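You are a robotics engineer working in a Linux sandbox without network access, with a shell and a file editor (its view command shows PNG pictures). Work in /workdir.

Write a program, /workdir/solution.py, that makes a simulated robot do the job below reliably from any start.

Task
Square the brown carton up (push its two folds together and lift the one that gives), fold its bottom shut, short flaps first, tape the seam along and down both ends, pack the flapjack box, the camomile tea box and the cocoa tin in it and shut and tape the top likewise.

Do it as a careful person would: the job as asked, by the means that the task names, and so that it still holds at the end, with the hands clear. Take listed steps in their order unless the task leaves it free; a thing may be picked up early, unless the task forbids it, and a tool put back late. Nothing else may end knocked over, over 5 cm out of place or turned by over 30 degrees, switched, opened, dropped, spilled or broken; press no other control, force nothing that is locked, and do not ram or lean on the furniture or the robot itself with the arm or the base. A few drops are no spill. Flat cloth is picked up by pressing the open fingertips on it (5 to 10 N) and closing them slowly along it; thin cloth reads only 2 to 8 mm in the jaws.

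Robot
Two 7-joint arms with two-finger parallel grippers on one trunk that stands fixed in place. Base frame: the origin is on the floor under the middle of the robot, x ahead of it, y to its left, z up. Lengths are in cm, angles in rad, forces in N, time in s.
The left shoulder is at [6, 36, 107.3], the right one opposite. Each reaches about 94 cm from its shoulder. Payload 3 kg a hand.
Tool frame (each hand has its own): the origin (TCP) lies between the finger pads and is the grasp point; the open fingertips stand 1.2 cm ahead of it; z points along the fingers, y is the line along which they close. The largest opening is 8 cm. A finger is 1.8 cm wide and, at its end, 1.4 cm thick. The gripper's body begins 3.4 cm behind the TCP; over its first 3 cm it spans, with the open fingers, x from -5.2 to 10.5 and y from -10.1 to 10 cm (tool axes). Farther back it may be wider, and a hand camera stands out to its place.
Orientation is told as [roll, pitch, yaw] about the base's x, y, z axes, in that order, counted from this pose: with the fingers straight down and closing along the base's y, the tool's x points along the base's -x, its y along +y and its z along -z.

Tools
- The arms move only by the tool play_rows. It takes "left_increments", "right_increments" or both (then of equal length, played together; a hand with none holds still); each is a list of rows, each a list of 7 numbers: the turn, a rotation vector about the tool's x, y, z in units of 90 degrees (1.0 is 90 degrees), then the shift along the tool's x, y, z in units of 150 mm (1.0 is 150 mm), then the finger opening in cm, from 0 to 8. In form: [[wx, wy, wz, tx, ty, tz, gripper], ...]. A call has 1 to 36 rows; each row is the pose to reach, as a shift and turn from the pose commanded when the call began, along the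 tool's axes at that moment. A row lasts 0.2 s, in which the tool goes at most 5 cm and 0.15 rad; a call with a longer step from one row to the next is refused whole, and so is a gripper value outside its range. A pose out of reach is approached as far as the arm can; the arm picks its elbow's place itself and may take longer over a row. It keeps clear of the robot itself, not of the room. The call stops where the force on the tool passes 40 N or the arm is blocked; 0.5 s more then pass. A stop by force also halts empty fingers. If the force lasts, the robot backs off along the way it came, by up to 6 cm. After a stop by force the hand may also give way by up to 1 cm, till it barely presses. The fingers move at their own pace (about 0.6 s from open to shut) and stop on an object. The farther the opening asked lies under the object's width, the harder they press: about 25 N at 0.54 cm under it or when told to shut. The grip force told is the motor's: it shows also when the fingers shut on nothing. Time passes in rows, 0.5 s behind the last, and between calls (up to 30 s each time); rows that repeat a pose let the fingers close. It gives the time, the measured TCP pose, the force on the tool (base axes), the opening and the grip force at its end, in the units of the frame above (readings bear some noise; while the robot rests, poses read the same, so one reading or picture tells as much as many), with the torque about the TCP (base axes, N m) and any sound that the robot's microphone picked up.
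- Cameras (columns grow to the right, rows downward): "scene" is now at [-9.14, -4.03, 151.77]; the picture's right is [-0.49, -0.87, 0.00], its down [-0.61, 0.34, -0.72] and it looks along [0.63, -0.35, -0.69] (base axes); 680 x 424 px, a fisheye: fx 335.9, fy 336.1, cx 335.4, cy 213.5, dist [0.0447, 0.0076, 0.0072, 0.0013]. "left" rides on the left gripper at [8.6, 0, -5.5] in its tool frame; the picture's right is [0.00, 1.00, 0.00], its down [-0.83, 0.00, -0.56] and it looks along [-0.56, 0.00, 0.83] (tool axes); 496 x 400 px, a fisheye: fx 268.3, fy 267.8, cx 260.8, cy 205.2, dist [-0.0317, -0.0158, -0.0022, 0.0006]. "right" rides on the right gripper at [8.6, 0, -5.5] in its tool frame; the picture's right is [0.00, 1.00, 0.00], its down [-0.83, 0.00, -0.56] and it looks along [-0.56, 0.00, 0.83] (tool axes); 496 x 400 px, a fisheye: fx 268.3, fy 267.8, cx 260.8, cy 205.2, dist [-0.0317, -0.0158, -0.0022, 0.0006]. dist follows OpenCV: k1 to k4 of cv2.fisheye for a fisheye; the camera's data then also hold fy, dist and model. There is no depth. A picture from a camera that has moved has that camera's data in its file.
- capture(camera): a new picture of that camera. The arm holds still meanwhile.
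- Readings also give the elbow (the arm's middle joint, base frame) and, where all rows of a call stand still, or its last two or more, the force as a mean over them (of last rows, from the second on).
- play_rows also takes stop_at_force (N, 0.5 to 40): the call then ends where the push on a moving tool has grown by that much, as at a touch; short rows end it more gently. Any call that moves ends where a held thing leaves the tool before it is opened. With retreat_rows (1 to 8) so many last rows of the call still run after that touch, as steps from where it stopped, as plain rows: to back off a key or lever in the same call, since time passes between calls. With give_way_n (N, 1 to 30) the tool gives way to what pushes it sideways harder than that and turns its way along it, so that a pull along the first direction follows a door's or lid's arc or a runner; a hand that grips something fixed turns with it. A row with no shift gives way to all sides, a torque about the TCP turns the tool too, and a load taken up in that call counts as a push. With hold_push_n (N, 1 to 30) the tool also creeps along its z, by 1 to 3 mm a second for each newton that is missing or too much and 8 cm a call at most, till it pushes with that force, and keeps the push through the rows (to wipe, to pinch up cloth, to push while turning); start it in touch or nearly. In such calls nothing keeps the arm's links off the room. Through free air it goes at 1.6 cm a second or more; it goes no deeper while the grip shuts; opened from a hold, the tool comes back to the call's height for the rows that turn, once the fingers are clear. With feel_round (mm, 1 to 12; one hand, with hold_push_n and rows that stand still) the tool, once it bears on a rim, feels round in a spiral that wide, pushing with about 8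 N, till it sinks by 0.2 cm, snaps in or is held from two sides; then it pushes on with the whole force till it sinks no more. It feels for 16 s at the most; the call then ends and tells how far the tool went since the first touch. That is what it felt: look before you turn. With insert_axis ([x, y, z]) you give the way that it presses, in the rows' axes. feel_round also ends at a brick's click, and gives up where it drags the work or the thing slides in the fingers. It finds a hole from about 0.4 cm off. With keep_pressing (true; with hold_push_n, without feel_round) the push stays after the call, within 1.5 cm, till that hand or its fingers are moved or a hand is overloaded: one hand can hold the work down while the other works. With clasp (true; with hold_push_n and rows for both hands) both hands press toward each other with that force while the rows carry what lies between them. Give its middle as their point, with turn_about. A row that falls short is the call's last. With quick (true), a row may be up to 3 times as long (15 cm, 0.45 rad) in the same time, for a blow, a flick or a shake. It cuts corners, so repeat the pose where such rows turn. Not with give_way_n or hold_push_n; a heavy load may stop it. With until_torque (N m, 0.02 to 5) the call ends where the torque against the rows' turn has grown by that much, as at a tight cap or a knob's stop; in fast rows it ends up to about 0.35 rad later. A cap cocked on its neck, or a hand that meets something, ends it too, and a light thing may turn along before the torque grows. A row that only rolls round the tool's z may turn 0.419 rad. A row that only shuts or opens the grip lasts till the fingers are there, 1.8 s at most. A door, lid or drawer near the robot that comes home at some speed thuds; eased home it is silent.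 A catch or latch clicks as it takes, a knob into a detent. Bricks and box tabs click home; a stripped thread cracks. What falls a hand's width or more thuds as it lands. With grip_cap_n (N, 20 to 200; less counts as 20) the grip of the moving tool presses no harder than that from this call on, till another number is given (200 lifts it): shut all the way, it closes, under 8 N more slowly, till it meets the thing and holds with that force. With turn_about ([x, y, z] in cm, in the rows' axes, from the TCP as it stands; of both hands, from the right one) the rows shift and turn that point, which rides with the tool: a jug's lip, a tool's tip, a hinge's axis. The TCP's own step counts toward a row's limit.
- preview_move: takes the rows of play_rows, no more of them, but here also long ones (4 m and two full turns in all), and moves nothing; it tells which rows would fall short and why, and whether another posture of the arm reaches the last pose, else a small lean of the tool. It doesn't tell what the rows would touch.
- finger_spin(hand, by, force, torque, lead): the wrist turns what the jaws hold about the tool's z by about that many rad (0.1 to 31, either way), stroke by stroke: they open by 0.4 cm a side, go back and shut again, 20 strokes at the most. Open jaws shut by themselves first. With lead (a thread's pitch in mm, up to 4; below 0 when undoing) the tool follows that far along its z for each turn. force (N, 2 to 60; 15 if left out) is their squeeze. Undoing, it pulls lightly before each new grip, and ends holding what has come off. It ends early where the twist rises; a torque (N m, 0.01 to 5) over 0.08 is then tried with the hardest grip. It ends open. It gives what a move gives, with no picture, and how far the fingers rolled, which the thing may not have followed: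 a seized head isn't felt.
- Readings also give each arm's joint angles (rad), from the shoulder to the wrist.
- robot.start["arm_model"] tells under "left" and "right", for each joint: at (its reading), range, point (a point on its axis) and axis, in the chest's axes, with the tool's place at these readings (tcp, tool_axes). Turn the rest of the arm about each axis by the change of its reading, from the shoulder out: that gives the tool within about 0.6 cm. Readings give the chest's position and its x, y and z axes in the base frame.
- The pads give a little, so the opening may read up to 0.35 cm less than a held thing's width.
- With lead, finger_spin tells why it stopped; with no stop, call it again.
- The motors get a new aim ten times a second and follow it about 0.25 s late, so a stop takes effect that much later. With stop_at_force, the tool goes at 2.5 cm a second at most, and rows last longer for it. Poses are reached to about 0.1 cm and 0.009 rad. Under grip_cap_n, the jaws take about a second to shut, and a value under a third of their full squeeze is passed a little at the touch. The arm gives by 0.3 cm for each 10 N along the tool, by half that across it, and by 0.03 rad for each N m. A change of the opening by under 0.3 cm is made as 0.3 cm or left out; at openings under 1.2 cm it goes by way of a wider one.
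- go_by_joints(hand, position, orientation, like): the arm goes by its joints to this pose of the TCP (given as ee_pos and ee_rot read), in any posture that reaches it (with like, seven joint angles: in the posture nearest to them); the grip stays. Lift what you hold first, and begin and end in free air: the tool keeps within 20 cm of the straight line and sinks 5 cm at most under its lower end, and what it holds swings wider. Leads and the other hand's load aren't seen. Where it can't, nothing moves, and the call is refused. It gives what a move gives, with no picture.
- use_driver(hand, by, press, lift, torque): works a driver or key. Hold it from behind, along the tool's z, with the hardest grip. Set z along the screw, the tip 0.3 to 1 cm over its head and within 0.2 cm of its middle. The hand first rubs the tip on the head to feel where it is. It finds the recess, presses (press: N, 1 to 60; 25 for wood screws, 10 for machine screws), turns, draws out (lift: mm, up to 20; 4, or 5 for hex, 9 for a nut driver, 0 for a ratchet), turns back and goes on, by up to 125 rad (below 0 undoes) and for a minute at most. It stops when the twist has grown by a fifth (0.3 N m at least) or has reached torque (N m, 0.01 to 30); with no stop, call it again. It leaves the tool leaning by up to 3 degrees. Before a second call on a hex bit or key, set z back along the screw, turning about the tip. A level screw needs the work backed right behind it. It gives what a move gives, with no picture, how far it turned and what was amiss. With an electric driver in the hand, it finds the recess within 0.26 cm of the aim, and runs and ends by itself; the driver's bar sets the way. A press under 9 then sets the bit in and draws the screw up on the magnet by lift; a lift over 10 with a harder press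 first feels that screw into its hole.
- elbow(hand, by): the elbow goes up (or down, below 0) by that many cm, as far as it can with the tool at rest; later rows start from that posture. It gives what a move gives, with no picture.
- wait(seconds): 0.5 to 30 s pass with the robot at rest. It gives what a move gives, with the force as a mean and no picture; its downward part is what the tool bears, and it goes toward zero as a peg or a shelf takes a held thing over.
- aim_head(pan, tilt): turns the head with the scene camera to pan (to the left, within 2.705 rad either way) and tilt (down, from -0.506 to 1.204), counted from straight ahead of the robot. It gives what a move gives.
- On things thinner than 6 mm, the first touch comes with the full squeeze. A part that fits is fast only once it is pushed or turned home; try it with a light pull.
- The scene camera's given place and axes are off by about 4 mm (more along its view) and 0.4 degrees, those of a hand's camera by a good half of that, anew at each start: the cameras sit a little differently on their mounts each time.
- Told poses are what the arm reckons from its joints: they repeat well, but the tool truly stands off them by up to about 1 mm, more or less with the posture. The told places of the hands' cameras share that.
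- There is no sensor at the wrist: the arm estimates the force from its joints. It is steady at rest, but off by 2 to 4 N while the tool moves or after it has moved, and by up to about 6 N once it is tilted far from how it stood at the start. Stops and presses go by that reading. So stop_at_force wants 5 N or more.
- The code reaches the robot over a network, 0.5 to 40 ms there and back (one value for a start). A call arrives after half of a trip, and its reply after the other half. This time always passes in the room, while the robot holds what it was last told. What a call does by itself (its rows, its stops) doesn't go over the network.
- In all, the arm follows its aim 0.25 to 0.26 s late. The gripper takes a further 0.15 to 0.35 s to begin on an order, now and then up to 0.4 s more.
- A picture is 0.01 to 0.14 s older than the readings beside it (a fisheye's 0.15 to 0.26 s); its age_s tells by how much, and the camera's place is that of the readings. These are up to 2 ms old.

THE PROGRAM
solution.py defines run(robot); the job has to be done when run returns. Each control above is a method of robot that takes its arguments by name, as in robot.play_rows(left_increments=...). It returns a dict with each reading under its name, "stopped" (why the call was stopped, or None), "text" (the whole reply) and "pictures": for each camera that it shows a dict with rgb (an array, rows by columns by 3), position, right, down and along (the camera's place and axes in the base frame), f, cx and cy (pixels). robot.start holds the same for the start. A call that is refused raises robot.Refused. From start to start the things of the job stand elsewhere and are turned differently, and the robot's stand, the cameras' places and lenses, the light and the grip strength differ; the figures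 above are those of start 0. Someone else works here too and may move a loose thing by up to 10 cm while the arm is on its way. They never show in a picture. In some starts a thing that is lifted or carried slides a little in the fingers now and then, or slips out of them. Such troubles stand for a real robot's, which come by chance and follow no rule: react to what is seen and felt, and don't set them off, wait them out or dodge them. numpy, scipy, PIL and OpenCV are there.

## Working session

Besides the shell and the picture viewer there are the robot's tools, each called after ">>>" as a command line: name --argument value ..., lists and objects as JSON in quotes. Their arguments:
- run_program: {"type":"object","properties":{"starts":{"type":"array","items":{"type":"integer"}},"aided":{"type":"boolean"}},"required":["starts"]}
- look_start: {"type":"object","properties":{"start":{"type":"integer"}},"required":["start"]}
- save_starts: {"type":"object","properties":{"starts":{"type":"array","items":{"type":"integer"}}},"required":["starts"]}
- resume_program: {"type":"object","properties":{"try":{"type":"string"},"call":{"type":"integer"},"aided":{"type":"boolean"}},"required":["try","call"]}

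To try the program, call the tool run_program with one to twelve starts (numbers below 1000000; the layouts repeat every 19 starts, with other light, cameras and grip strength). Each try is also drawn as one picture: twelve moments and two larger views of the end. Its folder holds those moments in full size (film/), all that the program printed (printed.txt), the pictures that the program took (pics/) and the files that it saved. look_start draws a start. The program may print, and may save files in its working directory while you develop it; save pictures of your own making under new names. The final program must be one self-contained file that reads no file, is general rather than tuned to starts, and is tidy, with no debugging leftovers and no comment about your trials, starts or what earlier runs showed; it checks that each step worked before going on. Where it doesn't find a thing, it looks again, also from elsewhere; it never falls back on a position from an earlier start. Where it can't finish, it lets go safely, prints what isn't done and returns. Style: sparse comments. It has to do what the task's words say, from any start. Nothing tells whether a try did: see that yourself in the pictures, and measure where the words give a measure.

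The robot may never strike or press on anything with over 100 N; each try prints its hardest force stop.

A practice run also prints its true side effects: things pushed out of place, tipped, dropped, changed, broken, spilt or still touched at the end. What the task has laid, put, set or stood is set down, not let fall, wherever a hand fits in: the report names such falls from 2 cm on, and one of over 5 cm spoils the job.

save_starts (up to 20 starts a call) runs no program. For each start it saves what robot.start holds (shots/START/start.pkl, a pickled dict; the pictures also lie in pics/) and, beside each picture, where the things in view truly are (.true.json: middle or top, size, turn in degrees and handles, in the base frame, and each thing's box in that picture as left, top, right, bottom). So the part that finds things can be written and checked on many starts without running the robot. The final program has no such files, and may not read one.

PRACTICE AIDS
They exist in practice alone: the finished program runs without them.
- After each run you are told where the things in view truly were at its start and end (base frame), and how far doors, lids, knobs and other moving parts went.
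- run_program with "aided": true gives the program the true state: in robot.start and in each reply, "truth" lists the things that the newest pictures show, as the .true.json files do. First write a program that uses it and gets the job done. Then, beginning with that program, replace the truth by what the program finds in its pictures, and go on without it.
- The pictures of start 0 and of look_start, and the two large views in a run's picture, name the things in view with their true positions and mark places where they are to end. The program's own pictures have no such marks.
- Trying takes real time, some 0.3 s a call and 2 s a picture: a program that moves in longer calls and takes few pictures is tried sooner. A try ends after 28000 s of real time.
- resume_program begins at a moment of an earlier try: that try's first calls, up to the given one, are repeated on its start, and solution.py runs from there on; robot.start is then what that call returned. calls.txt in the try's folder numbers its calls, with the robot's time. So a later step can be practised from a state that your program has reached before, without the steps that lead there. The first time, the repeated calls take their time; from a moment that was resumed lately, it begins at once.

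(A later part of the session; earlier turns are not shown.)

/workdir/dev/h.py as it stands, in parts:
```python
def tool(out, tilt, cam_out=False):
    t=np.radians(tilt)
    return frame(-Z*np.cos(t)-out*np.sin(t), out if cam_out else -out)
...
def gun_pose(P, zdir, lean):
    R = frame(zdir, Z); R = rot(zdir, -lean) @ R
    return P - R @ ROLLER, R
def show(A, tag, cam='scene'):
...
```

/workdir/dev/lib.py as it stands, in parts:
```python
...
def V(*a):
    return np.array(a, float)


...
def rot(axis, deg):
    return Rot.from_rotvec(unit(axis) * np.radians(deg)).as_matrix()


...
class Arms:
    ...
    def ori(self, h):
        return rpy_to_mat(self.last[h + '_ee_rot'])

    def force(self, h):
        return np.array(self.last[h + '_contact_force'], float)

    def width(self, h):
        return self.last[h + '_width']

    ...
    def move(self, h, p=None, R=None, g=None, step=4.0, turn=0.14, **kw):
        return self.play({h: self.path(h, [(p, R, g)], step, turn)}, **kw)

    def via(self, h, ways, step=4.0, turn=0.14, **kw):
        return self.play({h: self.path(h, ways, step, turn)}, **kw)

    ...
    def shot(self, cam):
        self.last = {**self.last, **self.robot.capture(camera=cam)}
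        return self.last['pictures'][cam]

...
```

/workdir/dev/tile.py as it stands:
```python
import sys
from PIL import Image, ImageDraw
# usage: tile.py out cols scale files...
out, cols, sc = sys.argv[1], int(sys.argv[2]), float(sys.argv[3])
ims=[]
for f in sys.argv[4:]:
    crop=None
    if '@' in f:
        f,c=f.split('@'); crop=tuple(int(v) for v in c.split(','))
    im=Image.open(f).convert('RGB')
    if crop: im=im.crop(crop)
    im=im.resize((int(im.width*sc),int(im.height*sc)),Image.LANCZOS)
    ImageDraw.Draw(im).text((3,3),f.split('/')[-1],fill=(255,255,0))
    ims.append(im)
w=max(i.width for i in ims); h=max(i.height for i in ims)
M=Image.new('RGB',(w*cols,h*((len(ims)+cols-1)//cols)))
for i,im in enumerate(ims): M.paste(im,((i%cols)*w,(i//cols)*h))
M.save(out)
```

>>> resume_program --try "029_start1" --call 241 --aided true

```text
start 1: the program ran to its end; ended at 326 s after 35 calls; force stops 0; side effects: welcome gun is still touched; picture: runs/034_start1/film.png
truly, at the start (base frame, cm): brown carton middle [66.6, -15.1, 74.2], turned -87.0 degrees; flapjack box middle [71.8, 6.3, 76.1], turned 152.0 degrees; brown carton inside top [61.7, -15.3, 81.8], turned -87.0 degrees; camomile tea box middle [86.4, 13.5, 76.4], turned -152.0 degrees; cocoa tin middle [60.6, 16.3, 76.8], turned 78.0 degrees; brown carton back bottom flap middle [58.1, -30.5, 75.1], turned to 0.0 degrees (shut 90.0, open 0.0); brown carton back wall middle [67.5, -30.0, 75.1], turned to 178.0 degrees (shut 90.0, open 0.0); brown carton front bottom flap middle [57.3, -15.6, 74.2], turned to 0.0 degrees (shut 90.0, open 0.0); brown carton back top flap middle [76.8, -29.5, 75.1], turned to 0.0 degrees (shut 90.0, open 0.0); brown carton left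 bottom flap middle [57.5, -12.0, 74.8], turned to 0.0 degrees (shut 90.0, open 0.0); brown carton left wall middle [66.4, -11.5, 74.8], turned to 2.0 degrees (shut 90.0, open 0.0); brown carton front top flap middle [76.0, -14.5, 74.2], turned to 0.0 degrees (shut 90.0, open 0.0); brown carton left top flap middle [75.4, -11.0, 74.8], turned to 0.0 degrees (shut 90.0, open 0.0); red tape gun middle [81.9, -57.9, 76.9], turned 28.0 degrees
truly, at the end (base frame, cm): brown carton middle [57.3, -11.6, 87.1], turned -25.0 degrees; flapjack box middle [71.1, 37.1, 76.1], turned -180.0 degrees; brown carton inside top [60.5, -4.7, 92.1], turned -25.0 degrees; camomile tea box middle [85.2, 31.8, 76.4], turned -173.0 degrees; cocoa tin middle [56.0, 37.1, 76.8], turned 78.0 degrees; red tape gun middle [42.8, -18.0, 109.8], turned -29.0 degrees; brown carton back bottom flap middle [62.7, -1.4, 92.7], turned to 90.2 degrees (shut 90.0, open 0.0); brown carton right bottom flap middle [67.5, -7.7, 92.3], turned to 89.9 degrees (shut 90.0, open 0.0); brown carton back wall middle [64.3, 2.0, 87.1], turned to 92.6 degrees (shut 90.0, open 0.0); brown carton right wall middle [70.9, -9.5, 87.1], turned to 87.4 degrees (shut 90.0, open 0.0); brown carton front bottom flap middle [58.9, -8.2, 92.7], turned to 90.1 degrees (shut 90.0, open 0.0); brown carton left bottom flap middle [54.0, -1.8, 92.3], turned to 89.9 degrees (shut 90.0, open 0.0); brown carton back top flap middle [64.2, 1.9, 77.8], turned to 2.0 degrees (shut 90.0, open 0.0); brown carton right top flap middle [70.9, -9.5, 78.2], turned to -0.0 degrees (shut 90.0, open 0.0); brown carton left wall middle [50.6, -0.1, 87.1], turned to 87.4 degrees (shut 90.0, open 0.0); brown carton front top flap middle [57.3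, -11.6, 77.8], turned to 0.9 degrees (shut 90.0, open 0.0)
truly, parts that move: brown carton back bottom flap turns from 90 (shut) to 0 (open) degrees: 0 at the start, 0 to 90.3 on the way, 90.2 at the end; brown carton back wall turns from 90 (shut) to 0 (open) degrees: 178 at the start, 92.6 to 178 on the way, 92.6 at the end; brown carton front bottom flap turns from 90 (shut) to 0 (open) degrees: 0 at the start, 0 to 90.3 on the way, 90.1 at the end; brown carton back top flap turns from 90 (shut) to 0 (open) degrees: 0 at the start, 0 to 2.9 on the way, 2 at the end; brown carton left bottom flap turns from 90 (shut) to 0 (open) degrees: 0 at the start, 0 to 90 on the way, 89.9 at the end; brown carton left wall turns from 90 (shut) to 0 (open) degrees: 2 at the start, 2 to 87.4 on the way, 87.4 at the end; brown carton front top flap turns from 90 (shut) to 0 (open) degrees: 0 at the start, 0 to 1.6 on the way, 0.9 at the end; brown carton left top flap turns from 90 (shut) to 0 (open) degrees: 0 at the start, 0 to 0 on the way, 0 at the end
13.2 -7 -25 Fs -0.8 Fz -1.7 T -0.12 w2.20 
11.7 -7 -25 Fs 4.3 Fz -0.6 T -0.59 w2.20 
11.7 -4 -25 Fs 1.2 Fz -1.6 T -0.67 w2.20 
11.7 -0.6 -25 Fs 2.8 Fz -2.3 T -0.55 w2.24 
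11.75 0.1 -25 Fs 2.1 Fz -1.5 T -0.41 w2.24 
11.55 0.45 -25 Fs 3.7 Fz 0.9 T -0.32 w2.24 ['rip']
11 0.6 -22 Fs 5.2 Fz -0.7 T -0.54 w2.24 
10 0.6 -15 Fs 7.6 Fz 2.6 T -0.48 w2.32 
7 0.55 -5 Fs 4.5 Fz 3.9 T -0.84 w2.70 ['rip, rip']
3 0.55 5 Fs -3.2 Fz 6.7 T -0.01 w2.58 ['rip']
-3 0.55 8 Fs 0.1 Fz 7.9 T 0.01 w2.20 ['rip, rip']
-8 0.55 12 Fs -0.3 Fz 2.5 T 0.05 w2.20 ['rip, rip']
-11 0.55 18 Fs 0.2 Fz 4.6 T -0.05 w2.20 ['rip']
-11.8 0.45 28 Fs -1.3 Fz -2.1 T 0.39 w2.20 
-12.1 0.1 42 Fs -0.9 Fz 0.2 T 0.22 w2.20 
-11.9 -0.7 55 Fs -2.8 Fz -1.1 T 0.57 w2.28 ['rip']
-11.75 -3 62 Fs -3.7 Fz -1.8 T 0.65 w2.32 
-11.75 -5 62 Fs -2.8 Fz -2.1 T 0.59 w2.32 
-11.75 -7 62 Fs -2.0 Fz -1.9 T 0.56 w2.32 
-11.75 -7 52 Fs -1.2 Fz -2.3 T 0.38 w2.32 
-11.75 -7 44 Fs -4.2 Fz 0.5 T 0.51 w2.32 
-11.75 -7 36 Fs -6.8 Fz 1.5 T 0.46 w2.32 
-14 -7 36 Fs -0.7 Fz 0.8 T 0.24 w2.32 
-19 -7 36 Fs 0.2 Fz -0.6 T 0.32 w2.32 ['snap']
-20 2 18 Fs -1.6 Fz 0.2 T 0.19 w2.20 
look FR[-1.4 -1.4 -1.9] FL[-0.9  3.   2.5] T[ 0.01 -0.12  0.17] w2.20 c[-4.2  1.7 -0. ] piv -0.7 tw 10.1 bbf=90 btf=2 fbf=90 ftf=1 ([57.3, -11.6, 87.1], -25.0)  
SHORT left [77.1 -2.3 95.9] [70.5 -0.6 97.8] 20 ['n: row 10 (row 10: the arm is stretched; short by 2.1 cm and 0.105 rad)']
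look FR[-0.5 -0.7 -2.3] FL[0.4 0.7 0.3] T[ 0.15 -0.1   0.19] w2.20 c[-4.2  1.7 -0. ] piv -0.7 tw 10.1 bbf=90 btf=2 fbf=90 ftf=1 ([57.3, -11.6, 87.1], -25.0)
```

```bash
cd /workdir && python3 dev/tile.py /tmp/b.png 3 1.1 runs/034_start1/pics/*_left.png $(ls runs/034_start1/pics/*_scene.png | tail -1)@100,0,596,400; tail -1 runs/034_start1/calls.txt
```

```text
276 326.4 s capture
```

View /tmp/b.png

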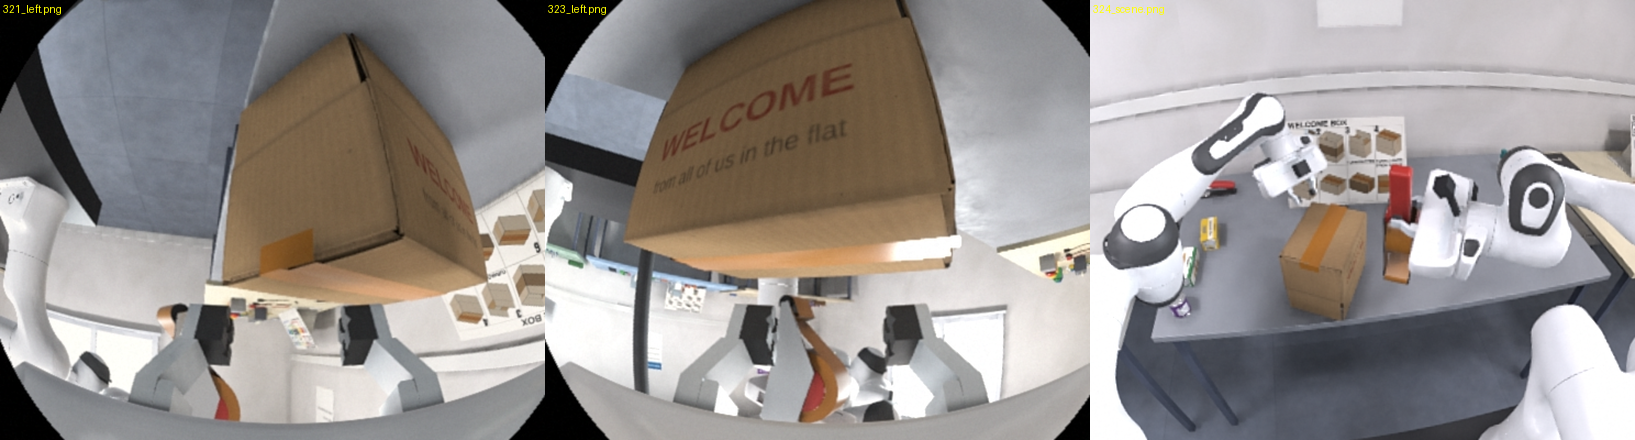

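```bash
cd /workdir && cat > dev/e11.py <<'E'
def run(robot):
    A = Arms(robot)
    M=V(60.8,-4.8,74); s=rot(Z,-25)@X; t=np.cross(Z,s)
    if A.width('right')<1: return
    def G(x,z,l,step=0.5,yaw=0):
        A.move('right',*gun_pose(M+s*x+Z*(19+z),rot(Z,yaw)@t,l),step=step,turn=0.06 if step<1 else 0.12)
        F=A.force('right'); T=A.ori('right').T@np.array(A.last['right_torque'])
        print(x,z,l,'Fs %.1f Fz %.1f T %.2f w%.2f'%(F@s,F[2],T[2],A.width('right')),[l[7:] for l in A.last['text'].split('\n') if 'heard' in l] or '')
    R=tool(t,50,True); q=M+t*6.3+Z*19-R@V(0.9,0,1.2)
    A.via('left',[(q+Z*5+t*6,R,4.0),(q+Z*0.5,)]); A.move('left',q-Z*0.5,step=0.3)
    G(-20,2,18,3); G(-15,-2,80,3)
    for w in [(-12.5,-2,80),(-12.1,-2,80),(-11.7,-2,80),(-11.7,-3.5,80),(-11.7,-5,80),(-11.7,-6.5,80),(-11.7,-8,80),(-11.7,-9.5,80),(-14,-9.5,80),(-17,-9.5,80),(-21,-9.5,80)]: G(*w)
    G(-20,3,18,3); A.shot('scene'); G(0,3,0,3); G(14,3,-25,3); G(14,-7,-25,3)
    for w in [(12,-7,-25),(11,-7,-25),(10,-7,-25),(10,-5.5,-25),(10,-4,-25),(10,-2.5,-25),(10,-1,-25),(14,-1,-25),(14,3,-25),(14,8,-25)]: G(*w)
    show(A,'end')
    A.via('right',[(A.p['right']-t*22-s*10,)],step=2); A.shot('scene')
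E
cat dev/lib.py dev/h.py dev/e11.py > solution.py
```

```text
(no output)
```

>>> resume_program --try "034_start1" --call 276 --aided true

```text
start 1: the program ran to its end; ended at 322 s after 0 calls; force stops 0; side effects: none; picture: runs/035_start1/film.png
truly, at the start (base frame, cm): brown carton middle [66.6, -15.1, 74.2], turned -87.0 degrees; flapjack box middle [71.8, 6.3, 76.1], turned 152.0 degrees; brown carton inside top [61.7, -15.3, 81.8], turned -87.0 degrees; camomile tea box middle [86.4, 13.5, 76.4], turned -152.0 degrees; cocoa tin middle [60.6, 16.3, 76.8], turned 78.0 degrees; brown carton back bottom flap middle [58.1, -30.5, 75.1], turned to 0.0 degrees (shut 90.0, open 0.0); brown carton back wall middle [67.5, -30.0, 75.1], turned to 178.0 degrees (shut 90.0, open 0.0); brown carton front bottom flap middle [57.3, -15.6, 74.2], turned to 0.0 degrees (shut 90.0, open 0.0); brown carton back top flap middle [76.8, -29.5, 75.1], turned to 0.0 degrees (shut 90.0, open 0.0); brown carton left bottom flap middle [57.5, -12.0, 74.8], turned to 0.0 degrees (shut 90.0, open 0.0); brown carton left wall middle [66.4, -11.5, 74.8], turned to 2.0 degrees (shut 90.0, open 0.0); brown carton front top flap middle [76.0, -14.5, 74.2], turned to 0.0 degrees (shut 90.0, open 0.0); brown carton left top flap middle [75.4, -11.0, 74.8], turned to 0.0 degrees (shut 90.0, open 0.0); red tape gun middle [81.9, -57.9, 76.9], turned 28.0 degrees
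truly, at the end (base frame, cm): brown carton middle [55.4, -7.9, 87.1], turned -28.0 degrees; flapjack box middle [71.1, 37.1, 76.1], turned -180.0 degrees; camomile tea box middle [85.2, 31.8, 76.4], turned -173.0 degrees; cocoa tin middle [56.0, 37.1, 76.8], turned 78.0 degrees; brown carton right bottom flap middle [65.9, -4.5, 92.4], turned to 88.8 degrees (shut 90.0, open 0.0); brown carton back bottom flap middle [61.7, 2.7, 95.0], turned to 52.8 degrees (shut 90.0, open 0.0); brown carton front bottom flap middle [56.9, -5.2, 95.0], turned to 52.8 degrees (shut 90.0, open 0.0); brown carton back wall middle [63.2, 5.4, 87.1], turned to 92.6 degrees (shut 90.0, open 0.0); brown carton left bottom flap middle [52.7, 2.0, 92.4], turned to 88.8 degrees (shut 90.0, open 0.0); brown carton left wall middle [49.4, 4.0, 87.1], turned to 87.4 degrees (shut 90.0, open 0.0); brown carton front top flap middle [55.5, -7.8, 77.8], turned to 1.0 degrees (shut 90.0, open 0.0); brown carton left top flap middle [49.4, 4.0, 78.2], turned to 0.0 degrees (shut 90.0, open 0.0); carton leaflet middle [105.5, -16.2, 87.3], turned -94.0 degrees
truly, parts that move: brown carton back bottom flap turns from 90 (shut) to 0 (open) degrees: 0 at the start, 0 to 88.6 on the way, 52.8 at the end; brown carton back wall turns from 90 (shut) to 0 (open) degrees: 178 at the start, 92.6 to 178 on the way, 92.6 at the end; brown carton front bottom flap turns from 90 (shut) to 0 (open) degrees: 0 at the start, 0 to 88.8 on the way, 52.8 at the end; brown carton back top flap turns from 90 (shut) to 0 (open) degrees: 0 at the start, 0 to 0 on the way, 0 at the end; brown carton left bottom flap turns from 90 (shut) to 0 (open) degrees: 0 at the start, 0 to 89.7 on the way, 88.8 at the end; brown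 carton left wall turns from 90 (shut) to 0 (open) degrees: 2 at the start, 2 to 87.4 on the way, 87.4 at the end; brown carton front top flap turns from 90 (shut) to 0 (open) degrees: 0 at the start, 0 to 1.7 on the way, 1 at the end; brown carton left top flap turns from 90 (shut) to 0 (open) degrees: 0 at the start, 0 to 0 on the way, 0 at the end
```

```bash
cd /workdir && cat > dev/e11.py <<'E'
def run(robot):
    A = Arms(robot)
    M=V(60,-4.2,74); s=rot(Z,-27)@X; t=np.cross(Z,s)
    A.g['left']=2.5
    if A.width('right')<1: return
    def G(x,z,l,step=0.5,yaw=0):
        A.move('right',*gun_pose(M+s*x+Z*(19+z),rot(Z,yaw)@t,l),step=step,turn=0.06 if step<1 else 0.12)
        F=A.force('right'); T=A.ori('right').T@np.array(A.last['right_torque'])
        print(x,z,l,'Fs %.1f Fz %.1f T %.2f w%.2f'%(F@s,F[2],T[2],A.width('right')),[l[7:] for l in A.last['text'].split('\n') if 'heard' in l] or '')
    A.move('left',A.p['left']-Z*0.8,step=0.3)
    G(13.2,-8,-45,2)
    for w in [(11.5,-8,-45),(11.5,-6.5,-45),(11.5,-5,-45),(11.5,-3.5,-45),(11.5,-2,-45),(11.5,-0.6,-45),(11.7,0.2,-42),(11.5,0.6,-35),(11,0.75,-28),(10,0.75,-20),(7,0.6,-5),(3,0.55,5)]: G(*w)
    A.via('left',[(A.p['left']+Z*1.5,),(A.p['left']+Z*6-s*3+t*6,)],step=1)
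    R=tool(t,50,True); q=M+t*6.3+Z*19-R@V(0.9,0,1.2)
    A.via('left',[(q+Z*5+t*6,R,4.0),(q+Z*0.5,)]); A.move('left',q-Z*0.5,step=0.3)
    for w in [(-8,0.55,12),(-11,0.55,18),(-11.8,0.4,32),(-12.1,0.0,50),(-11.9,-0.7,70),(-11.7,-2,80),(-11.7,-3.5,80),(-11.7,-5,80),(-11.7,-6.5,80),(-11.7,-8,80),(-11.7,-8,60),(-11.7,-8,44),(-11.7,-8,36),(-11.7,-8,28),(-14,-8,36),(-21,-7,36),(-20,2,18)]: G(*w)
    A.move('left',q+Z*3+t*4)
    A.via('right',[(A.p['right']-t*22+s*10,)],step=2)
    A.move('left',V(55,30,108)); show(A,'end')
E
cat dev/lib.py dev/h.py dev/e11.py > solution.py
```

```text
(no output)
```

>>> resume_program --try "029_start1" --call 241 --aided true

```text
start 1: the program ran to its end; ended at 336 s after 38 calls; force stops 0; side effects: welcome gun is still touched; picture: runs/036_start1/film.png
truly, at the start (base frame, cm): brown carton middle [66.6, -15.1, 74.2], turned -87.0 degrees; flapjack box middle [71.8, 6.3, 76.1], turned 152.0 degrees; brown carton inside top [61.7, -15.3, 81.8], turned -87.0 degrees; camomile tea box middle [86.4, 13.5, 76.4], turned -152.0 degrees; cocoa tin middle [60.6, 16.3, 76.8], turned 78.0 degrees; brown carton back bottom flap middle [58.1, -30.5, 75.1], turned to 0.0 degrees (shut 90.0, open 0.0); brown carton back wall middle [67.5, -30.0, 75.1], turned to 178.0 degrees (shut 90.0, open 0.0); brown carton front bottom flap middle [57.3, -15.6, 74.2], turned to 0.0 degrees (shut 90.0, open 0.0); brown carton back top flap middle [76.8, -29.5, 75.1], turned to 0.0 degrees (shut 90.0, open 0.0); brown carton left bottom flap middle [57.5, -12.0, 74.8], turned to 0.0 degrees (shut 90.0, open 0.0); brown carton left wall middle [66.4, -11.5, 74.8], turned to 2.0 degrees (shut 90.0, open 0.0); brown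 carton front top flap middle [76.0, -14.5, 74.2], turned to 0.0 degrees (shut 90.0, open 0.0); brown carton left top flap middle [75.4, -11.0, 74.8], turned to 0.0 degrees (shut 90.0, open 0.0); red tape gun middle [81.9, -57.9, 76.9], turned 28.0 degrees
truly, at the end (base frame, cm): brown carton middle [56.5, -10.3, 87.1], turned -27.0 degrees; flapjack box middle [71.1, 37.1, 76.1], turned -180.0 degrees; brown carton inside top [60.0, -3.5, 92.1], turned -27.0 degrees; camomile tea box middle [85.2, 31.8, 76.4], turned -173.0 degrees; cocoa tin middle [56.0, 37.1, 76.8], turned 78.0 degrees; red tape gun middle [40.9, -11.7, 102.4], turned -9.0 degrees; brown carton left bottom flap middle [53.7, -0.4, 92.3], turned to 90.0 degrees (shut 90.0, open 0.0); brown carton left wall middle [50.3, 1.5, 87.1], turned to 87.4 degrees (shut 90.0, open 0.0); brown carton front bottom flap middle [58.3, -6.9, 92.7], turned to 90.3 degrees (shut 90.0, open 0.0); brown carton back bottom flap middle [62.3, -0.3, 92.7], turned to 90.3 degrees (shut 90.0, open 0.0); brown carton left top flap middle [50.4, 1.5, 78.1], turned to 0.0 degrees (shut 90.0, open 0.0); brown carton front top flap middle [56.4, -10.5, 77.8], turned to -3.3 degrees (shut 90.0, open 0.0); brown carton back wall middle [64.1, 3.1, 87.1], turned to 92.6 degrees (shut 90.0, open 0.0)
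truly, parts that move: brown carton back bottom flap turns from 90 (shut) to 0 (open) degrees: 0 at the start, 0 to 90.3 on the way, 90.3 at the end; brown carton back wall turns from 90 (shut) to 0 (open) degrees: 178 at the start, 92.6 to 178 on the way, 92.6 at the end; brown carton front bottom flap turns from 90 (shut) to 0 (open) degrees: 0 at the start, 0 to 90.3 on the way, 90.3 at the end; brown carton back top flap turns from 90 (shut) to 0 (open) degrees: 0 at the start, 0 to 0 on the way, 0 at the end; brown carton left bottom flap turns from 90 (shut) to 0 (open) degrees: 0 at the start, 0 to 90 on the way, 90 at the end; brown carton left wall turns from 90 (shut) to 0 (open) degrees: 2 at the start, 2 to 87.4 on the way, 87.4 at the end; brown carton front top flap turns from 90 (shut) to 0 (open) degrees: 0 at the start, -3.3 to 1.1 on the way, -3.3 at the end; brown carton left top flap turns from 90 (shut) to 0 (open) degrees: 0 at the start, 0 to 0 on the way, 0 at the end
13.2 -8 -45 Fs 0.4 Fz -0.4 T -0.16 w2.20 
11.5 -8 -45 Fs 5.6 Fz -1.8 T -0.68 w2.28 
11.5 -6.5 -45 Fs 2.7 Fz -4.0 T -0.54 w2.32 
11.5 -5 -45 Fs 2.8 Fz -3.6 T -0.40 w2.32 
11.5 -3.5 -45 Fs 3.2 Fz -2.4 T -0.62 w2.32 
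11.5 -2 -45 Fs 3.4 Fz -3.6 T -0.57 w2.32 
11.5 -0.6 -45 Fs 3.5 Fz -5.5 T -0.58 w2.32 
11.7 0.2 -42 Fs 2.6 Fz -6.0 T -0.43 w2.32 
11.5 0.6 -35 Fs 2.6 Fz -2.2 T -0.35 w2.32 
11 0.75 -28 Fs 4.1 Fz 1.5 T -0.70 w2.32 ['rip']
10 0.75 -20 Fs 3.3 Fz -0.3 T -0.74 w2.39 
7 0.6 -5 Fs 6.1 Fz 0.6 T -0.92 w2.70 
3 0.55 5 Fs 1.4 Fz 6.0 T -0.35 w3.00 ['rip']
-8 0.55 12 Fs 0.7 Fz 4.3 T -0.31 w2.51 ['rip, rip, rip, rip']
-11 0.55 18 Fs 0.2 Fz 5.2 T -0.08 w2.39 ['rip']
-11.8 0.4 32 Fs -0.7 Fz 4.4 T -0.23 w2.32 ['rip']
-12.1 0.0 50 Fs 1.4 Fz 3.0 T -0.34 w2.32 
SHORT right [ 35.3   8.4 101.9] [ 36.2   7.7 103.6] 6 ['an: row 11 (row 11: joint 5 at its end (1 is at the shoulder); short by 0.5 cm and 0.035 rad)']
-11.9 -0.7 70 Fs 0.9 Fz 3.6 T -0.55 w2.36 
-11.7 -2 80 Fs -0.3 Fz 6.8 T -0.72 w2.47 
-11.7 -3.5 80 Fs -1.5 Fz 7.3 T -0.80 w2.66 
-11.7 -5 80 Fs -1.3 Fz 7.0 T -1.01 w2.81 
-11.7 -6.5 80 Fs -2.0 Fz 9.0 T -1.27 w3.04 
-11.7 -8 80 Fs -2.1 Fz 8.9 T -1.20 w3.27 
-11.7 -8 60 Fs -2.6 Fz 9.0 T -1.41 w3.46 ['rip, rip']
-11.7 -8 44 Fs -3.0 Fz 10.6 T -1.83 w3.76 ['rip, rip']
-11.7 -8 36 Fs -2.8 Fz 14.3 T -2.41 w3.95 ['rip']
-11.7 -8 28 Fs -2.2 Fz 19.4 T -3.22 w4.26 ['rip']
-14 -8 36 Fs 0.1 Fz 5.8 T -1.28 w4.26 ['rip']
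SHORT right [ 34.4   8.9 102.8] [ 36.1   8.  102.4] 1 ['an: row 12 (row 12: joint 5 at its end (1 is at the shoulder); short by 0.5 cm and 0.0 rad)']
-21 -7 36 Fs -0.7 Fz 2.3 T -0.46 w4.22 ['rip, rip']
SHORT right [ 40.2   5.9 113.4] [ 36.5   7.7 103.6] 16 ['an: row 4 (row 4: joint 5 at its end (1 is at the shoulder); short by 0.7 cm and 0.017 rad)']
-20 2 18 Fs 0.0 Fz 1.4 T -0.46 w4.07 
SHORT right [ 35.5 -16.4 103.6] [ 35.8 -10.1 103.7] 1 ["an: row 10 (row 10: the arm would meet the robot's body; short by 0.9 cm and 0.0 rad)"]
end FR[-3.  -4.5  6.5] FL[-1.3  2.1  0.1] T[-0.36 -0.04 -0.8 ] w3.76 c[-4.1  3.7  0.8] piv 14.6 tw 36.5 bbf=90 fbf=90 ftf=-3 ([56.5, -10.3, 87.1], -27.0)
```

```bash
cd /workdir && python3 dev/tile.py /tmp/b.png 3 4 runs/032_start1/pics/346_left.png@250,90,370,270 runs/034_start1/pics/323_left.png@310,90,430,270 runs/034_start1/pics/321_left.png@190,130,310,310; ls runs/00[2-7]*/pics/*.png | wc -l
```

```text
55
```

View /tmp/b.png

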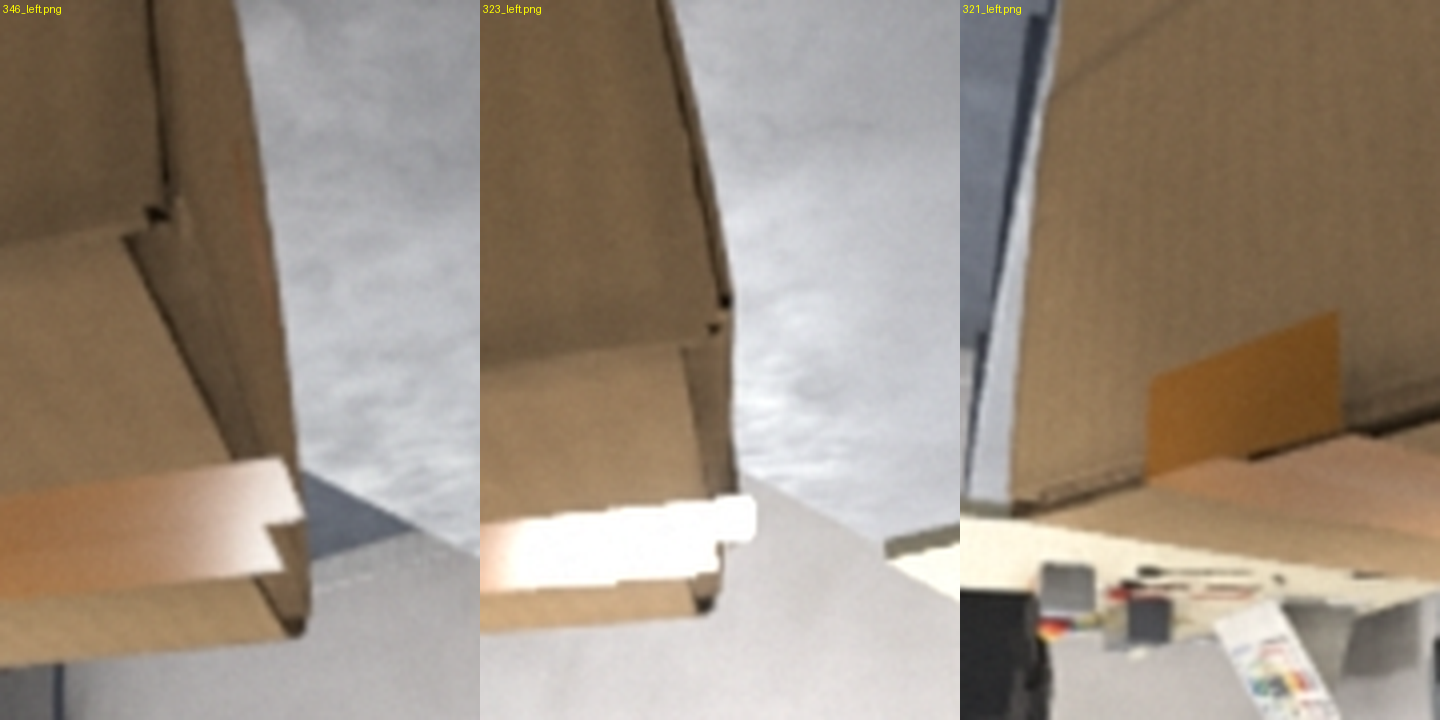

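```bash
cd /workdir; ls; ls dev; cat dev/lib.py
```

```text
dev
pics
runs
shots
solution.py
start0
e1.py
e10.py
e11.py
e2.py
e3.py
e4.py
e5.py
e6.py
e7.py
e8.py
e9.py
h.py
kin.py
lib.py
off.py
tile.py
import numpy as np
import cv2
from scipy.spatial.transform import Rotation as Rot

R0 = np.diag([-1.0, 1.0, -1.0])
X, Y, Z = np.eye(3)


def V(*a):
    return np.array(a, float)


def unit(v):
    return np.asarray(v, float) / np.linalg.norm(v)


def rot(axis, deg):
    return Rot.from_rotvec(unit(axis) * np.radians(deg)).as_matrix()


def rpy_to_mat(r):
    return Rot.from_euler('xyz', r).as_matrix() @ R0


def mat_to_rpy(R):
    return Rot.from_matrix(R @ R0.T).as_euler('xyz')


def down(yaw=0.0):
    return rot(Z, yaw) @ R0


def frame(z, x):
    z = unit(z)
    x = unit(x - z * np.dot(x, z))
    return np.column_stack([x, np.cross(z, x), z])


def angle_between(Ra, Rb):
    return np.linalg.norm(Rot.from_matrix(Ra.T @ Rb).as_rotvec())


class Arms:
    def __init__(self, robot):
        self.robot = robot
        self.last = robot.start
        self.p, self.R, self.g = {}, {}, {}
        for h in ('left', 'right'):
            self.sync(h)
            self.g[h] = 8.0 if self.last[h + '_grip_force'] < 3 and self.width(h) > 7.8 else (0.0 if self.last[h + '_grip_force'] > 5 else self.width(h))

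    def pos(self, h):
        return np.array(self.last[h + '_ee_pos'], float)

    def ori(self, h):
        return rpy_to_mat(self.last[h + '_ee_rot'])

    def force(self, h):
        return np.array(self.last[h + '_contact_force'], float)

    def width(self, h):
        return self.last[h + '_width']

    def joints(self, h):
        return np.array(self.last[h + '_joint angles'], float)

    def sync(self, h):
        self.p[h], self.R[h] = self.pos(h), self.ori(h)

    def row(self, h, p, R, g):
        w = Rot.from_matrix(self.R[h].T @ R).as_rotvec() / (np.pi / 2)
        t = self.R[h].T @ (p - self.p[h]) / 15.0
        return [float(v) for v in (*w, *t, g)]

    def play(self, paths, **kw):
        n = max(len(v) for v in paths.values())
        paths = {h: list(v) + [v[-1]] * (n - len(v)) for h, v in paths.items()}
        for i in range(0, n, 36):
            args = {h + '_increments': [self.row(h, *s) for s in v[i:i + 36]] for h, v in paths.items()}
            self.last = self.robot.play_rows(**args, **kw)
            for h, v in paths.items():
                self.p[h], self.R[h], self.g[h] = v[i:i + 36][-1]
            if self.last['stopped']:
                for h in paths:
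                    self.sync(h)
                return self.last['stopped']
            for h in paths:
                if h + ' hand out of reach' in self.last['text']:
                    print('SHORT', h, np.round(self.p[h], 1), np.round(self.pos(h), 1), round(np.degrees(angle_between(self.ori(h), self.R[h]))), [l[55:] for l in self.last['text'].split('\n') if 'out of reach' in l])
                    self.sync(h)
        return None

    def path(self, h, ways, step=4.0, turn=0.14):
        p0, Ra, g0 = self.p[h], self.R[h], self.g[h]
        out = []
        for w in ways:
            p1, Rb, g1 = (list(w) + [None, None])[:3]
            p1 = p0 if p1 is None else np.array(p1, float)
            Rb = Ra if Rb is None else Rb
            g1 = g0 if g1 is None else g1
            rv = Rot.from_matrix(Ra.T @ Rb).as_rotvec()
            n = int(max(1, np.ceil(np.linalg.norm(p1 - p0) / step), np.ceil(np.linalg.norm(rv) / turn)))
            for k in range(1, n + 1):
                out.append((p0 + (p1 - p0) * k / n, Ra @ Rot.from_rotvec(rv * k / n).as_matrix(), g1))
            p0, Ra, g0 = p1, Rb, g1
        return out

    def move(self, h, p=None, R=None, g=None, step=4.0, turn=0.14, **kw):
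        return self.play({h: self.path(h, [(p, R, g)], step, turn)}, **kw)

    def via(self, h, ways, step=4.0, turn=0.14, **kw):
        return self.play({h: self.path(h, ways, step, turn)}, **kw)

    def both(self, left, right, step=4.0, turn=0.14, **kw):
        return self.play({'left': self.path('left', left, step, turn), 'right': self.path('right', right, step, turn)}, **kw)

    def grip(self, h, g, **kw):
        return self.play({h: [(self.p[h], self.R[h], g)]}, **kw)

    def jump(self, h, p, R, like=None):
        kw = {} if like is None else {'like': [float(v) for v in like]}
        self.last = self.robot.go_by_joints(hand=h, position=[float(v) for v in p], orientation=[float(v) for v in mat_to_rpy(R)], **kw)
        self.sync(h)

    def shot(self, cam):
        self.last = {**self.last, **self.robot.capture(camera=cam)}
        return self.last['pictures'][cam]

    def say(self, tag=''):
        s = tag
        for h in ('left', 'right'):
            s += ' | %s p%s rpy%s F%s w%.2f gf%.0f' % (h[0], np.round(self.pos(h), 2).tolist(), np.round(np.degrees(self.last[h + '_ee_rot'])).tolist(), np.round(self.force(h), 1).tolist(), self.width(h), self.last[h + '_grip_force'])
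        print(s, self.last['stopped'] or '')


CAM_IN_TOOL = V(8.6, 0, -5.5)
CAM_AXES = np.column_stack([V(0, 1, 0), unit(V(-0.8265, 0, -0.563)), unit(V(-0.563, 0, 0.8265))])


def look_pose(eye, target, up_hint):
    along = unit(np.array(target, float) - eye)
    dn = unit(up_hint - along * np.dot(up_hint, along))
    C = np.column_stack([np.cross(dn, along), dn, along])
    R = C @ CAM_AXES.T
    return np.array(eye, float) - R @ CAM_IN_TOOL, R


def truth(A, robot=None):
    return {t['name'].replace('brown carton ', ''): t for t in A.last.get('truth', [])}


def project(pic, P):
    d = np.asarray(P, float) - pic['position']
    x, y, z = d @ pic['right'], d @ pic['down'], d @ pic['along']
    r = np.hypot(x, y) + 1e-9
    t = np.arctan2(r, z)
    k = pic['dist']
    tc = np.minimum(t, 1.45)
    s = t * (1 + k[0] * tc ** 2 + k[1] * tc ** 4 + k[2] * tc ** 6 + k[3] * tc ** 8) / r
    return np.stack([pic['f'] * x * s + pic['cx'], pic['fy'] * y * s + pic['cy']], -1)


def rays(pic, uv):
    uv = np.asarray(uv, float)
    x, y = (uv[..., 0] - pic['cx']) / pic['f'], (uv[..., 1] - pic['cy']) / pic['fy']
    rd = np.hypot(x, y) + 1e-9
    k, t = pic['dist'], rd
    for _ in range(8):
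        t = rd / (1 + k[0] * t ** 2 + k[1] * t ** 4 + k[2] * t ** 6 + k[3] * t ** 8)
    s = np.sin(t) / rd
    return (x * s)[..., None] * pic['right'] + (y * s)[..., None] * pic['down'] + np.cos(t)[..., None] * pic['along']


def on_plane(pic, uv, point, normal=Z):
    d = rays(pic, uv)
    t = np.dot(np.asarray(point, float) - pic['position'], normal) / (d @ normal)
    return pic['position'] + d * t[..., None]


def rectify(pic, origin, a, b, size_a, size_b, res):
    i, j = np.meshgrid(np.arange(0, size_a, res), np.arange(0, size_b, res))
    uv = project(pic, origin + i[..., None] * a + j[..., None] * b).astype(np.float32)
    return cv2.remap(pic['rgb'], uv[..., 0], uv[..., 1], cv2.INTER_LINEAR)


def state(A, tag='', cam='scene'):
    A.shot(cam)
    T = truth(A)
    s = ' '.join('%s=%.0f' % (''.join(w[0] for w in k.split()), t['now']) for k, t in sorted(T.items()) if 'now' in t and (abs(t['now']) > 1 and k != 'back wall' or k == 'back wall' and 'left wall' not in T))
    c = T.get('brown carton')
    print(tag, s, (c['centre'], c['yaw'], c['tilt']) if c else '', 'FL', np.round(A.force('left'), 1), 'FR', np.round(A.force('right'), 1))
    return T
```

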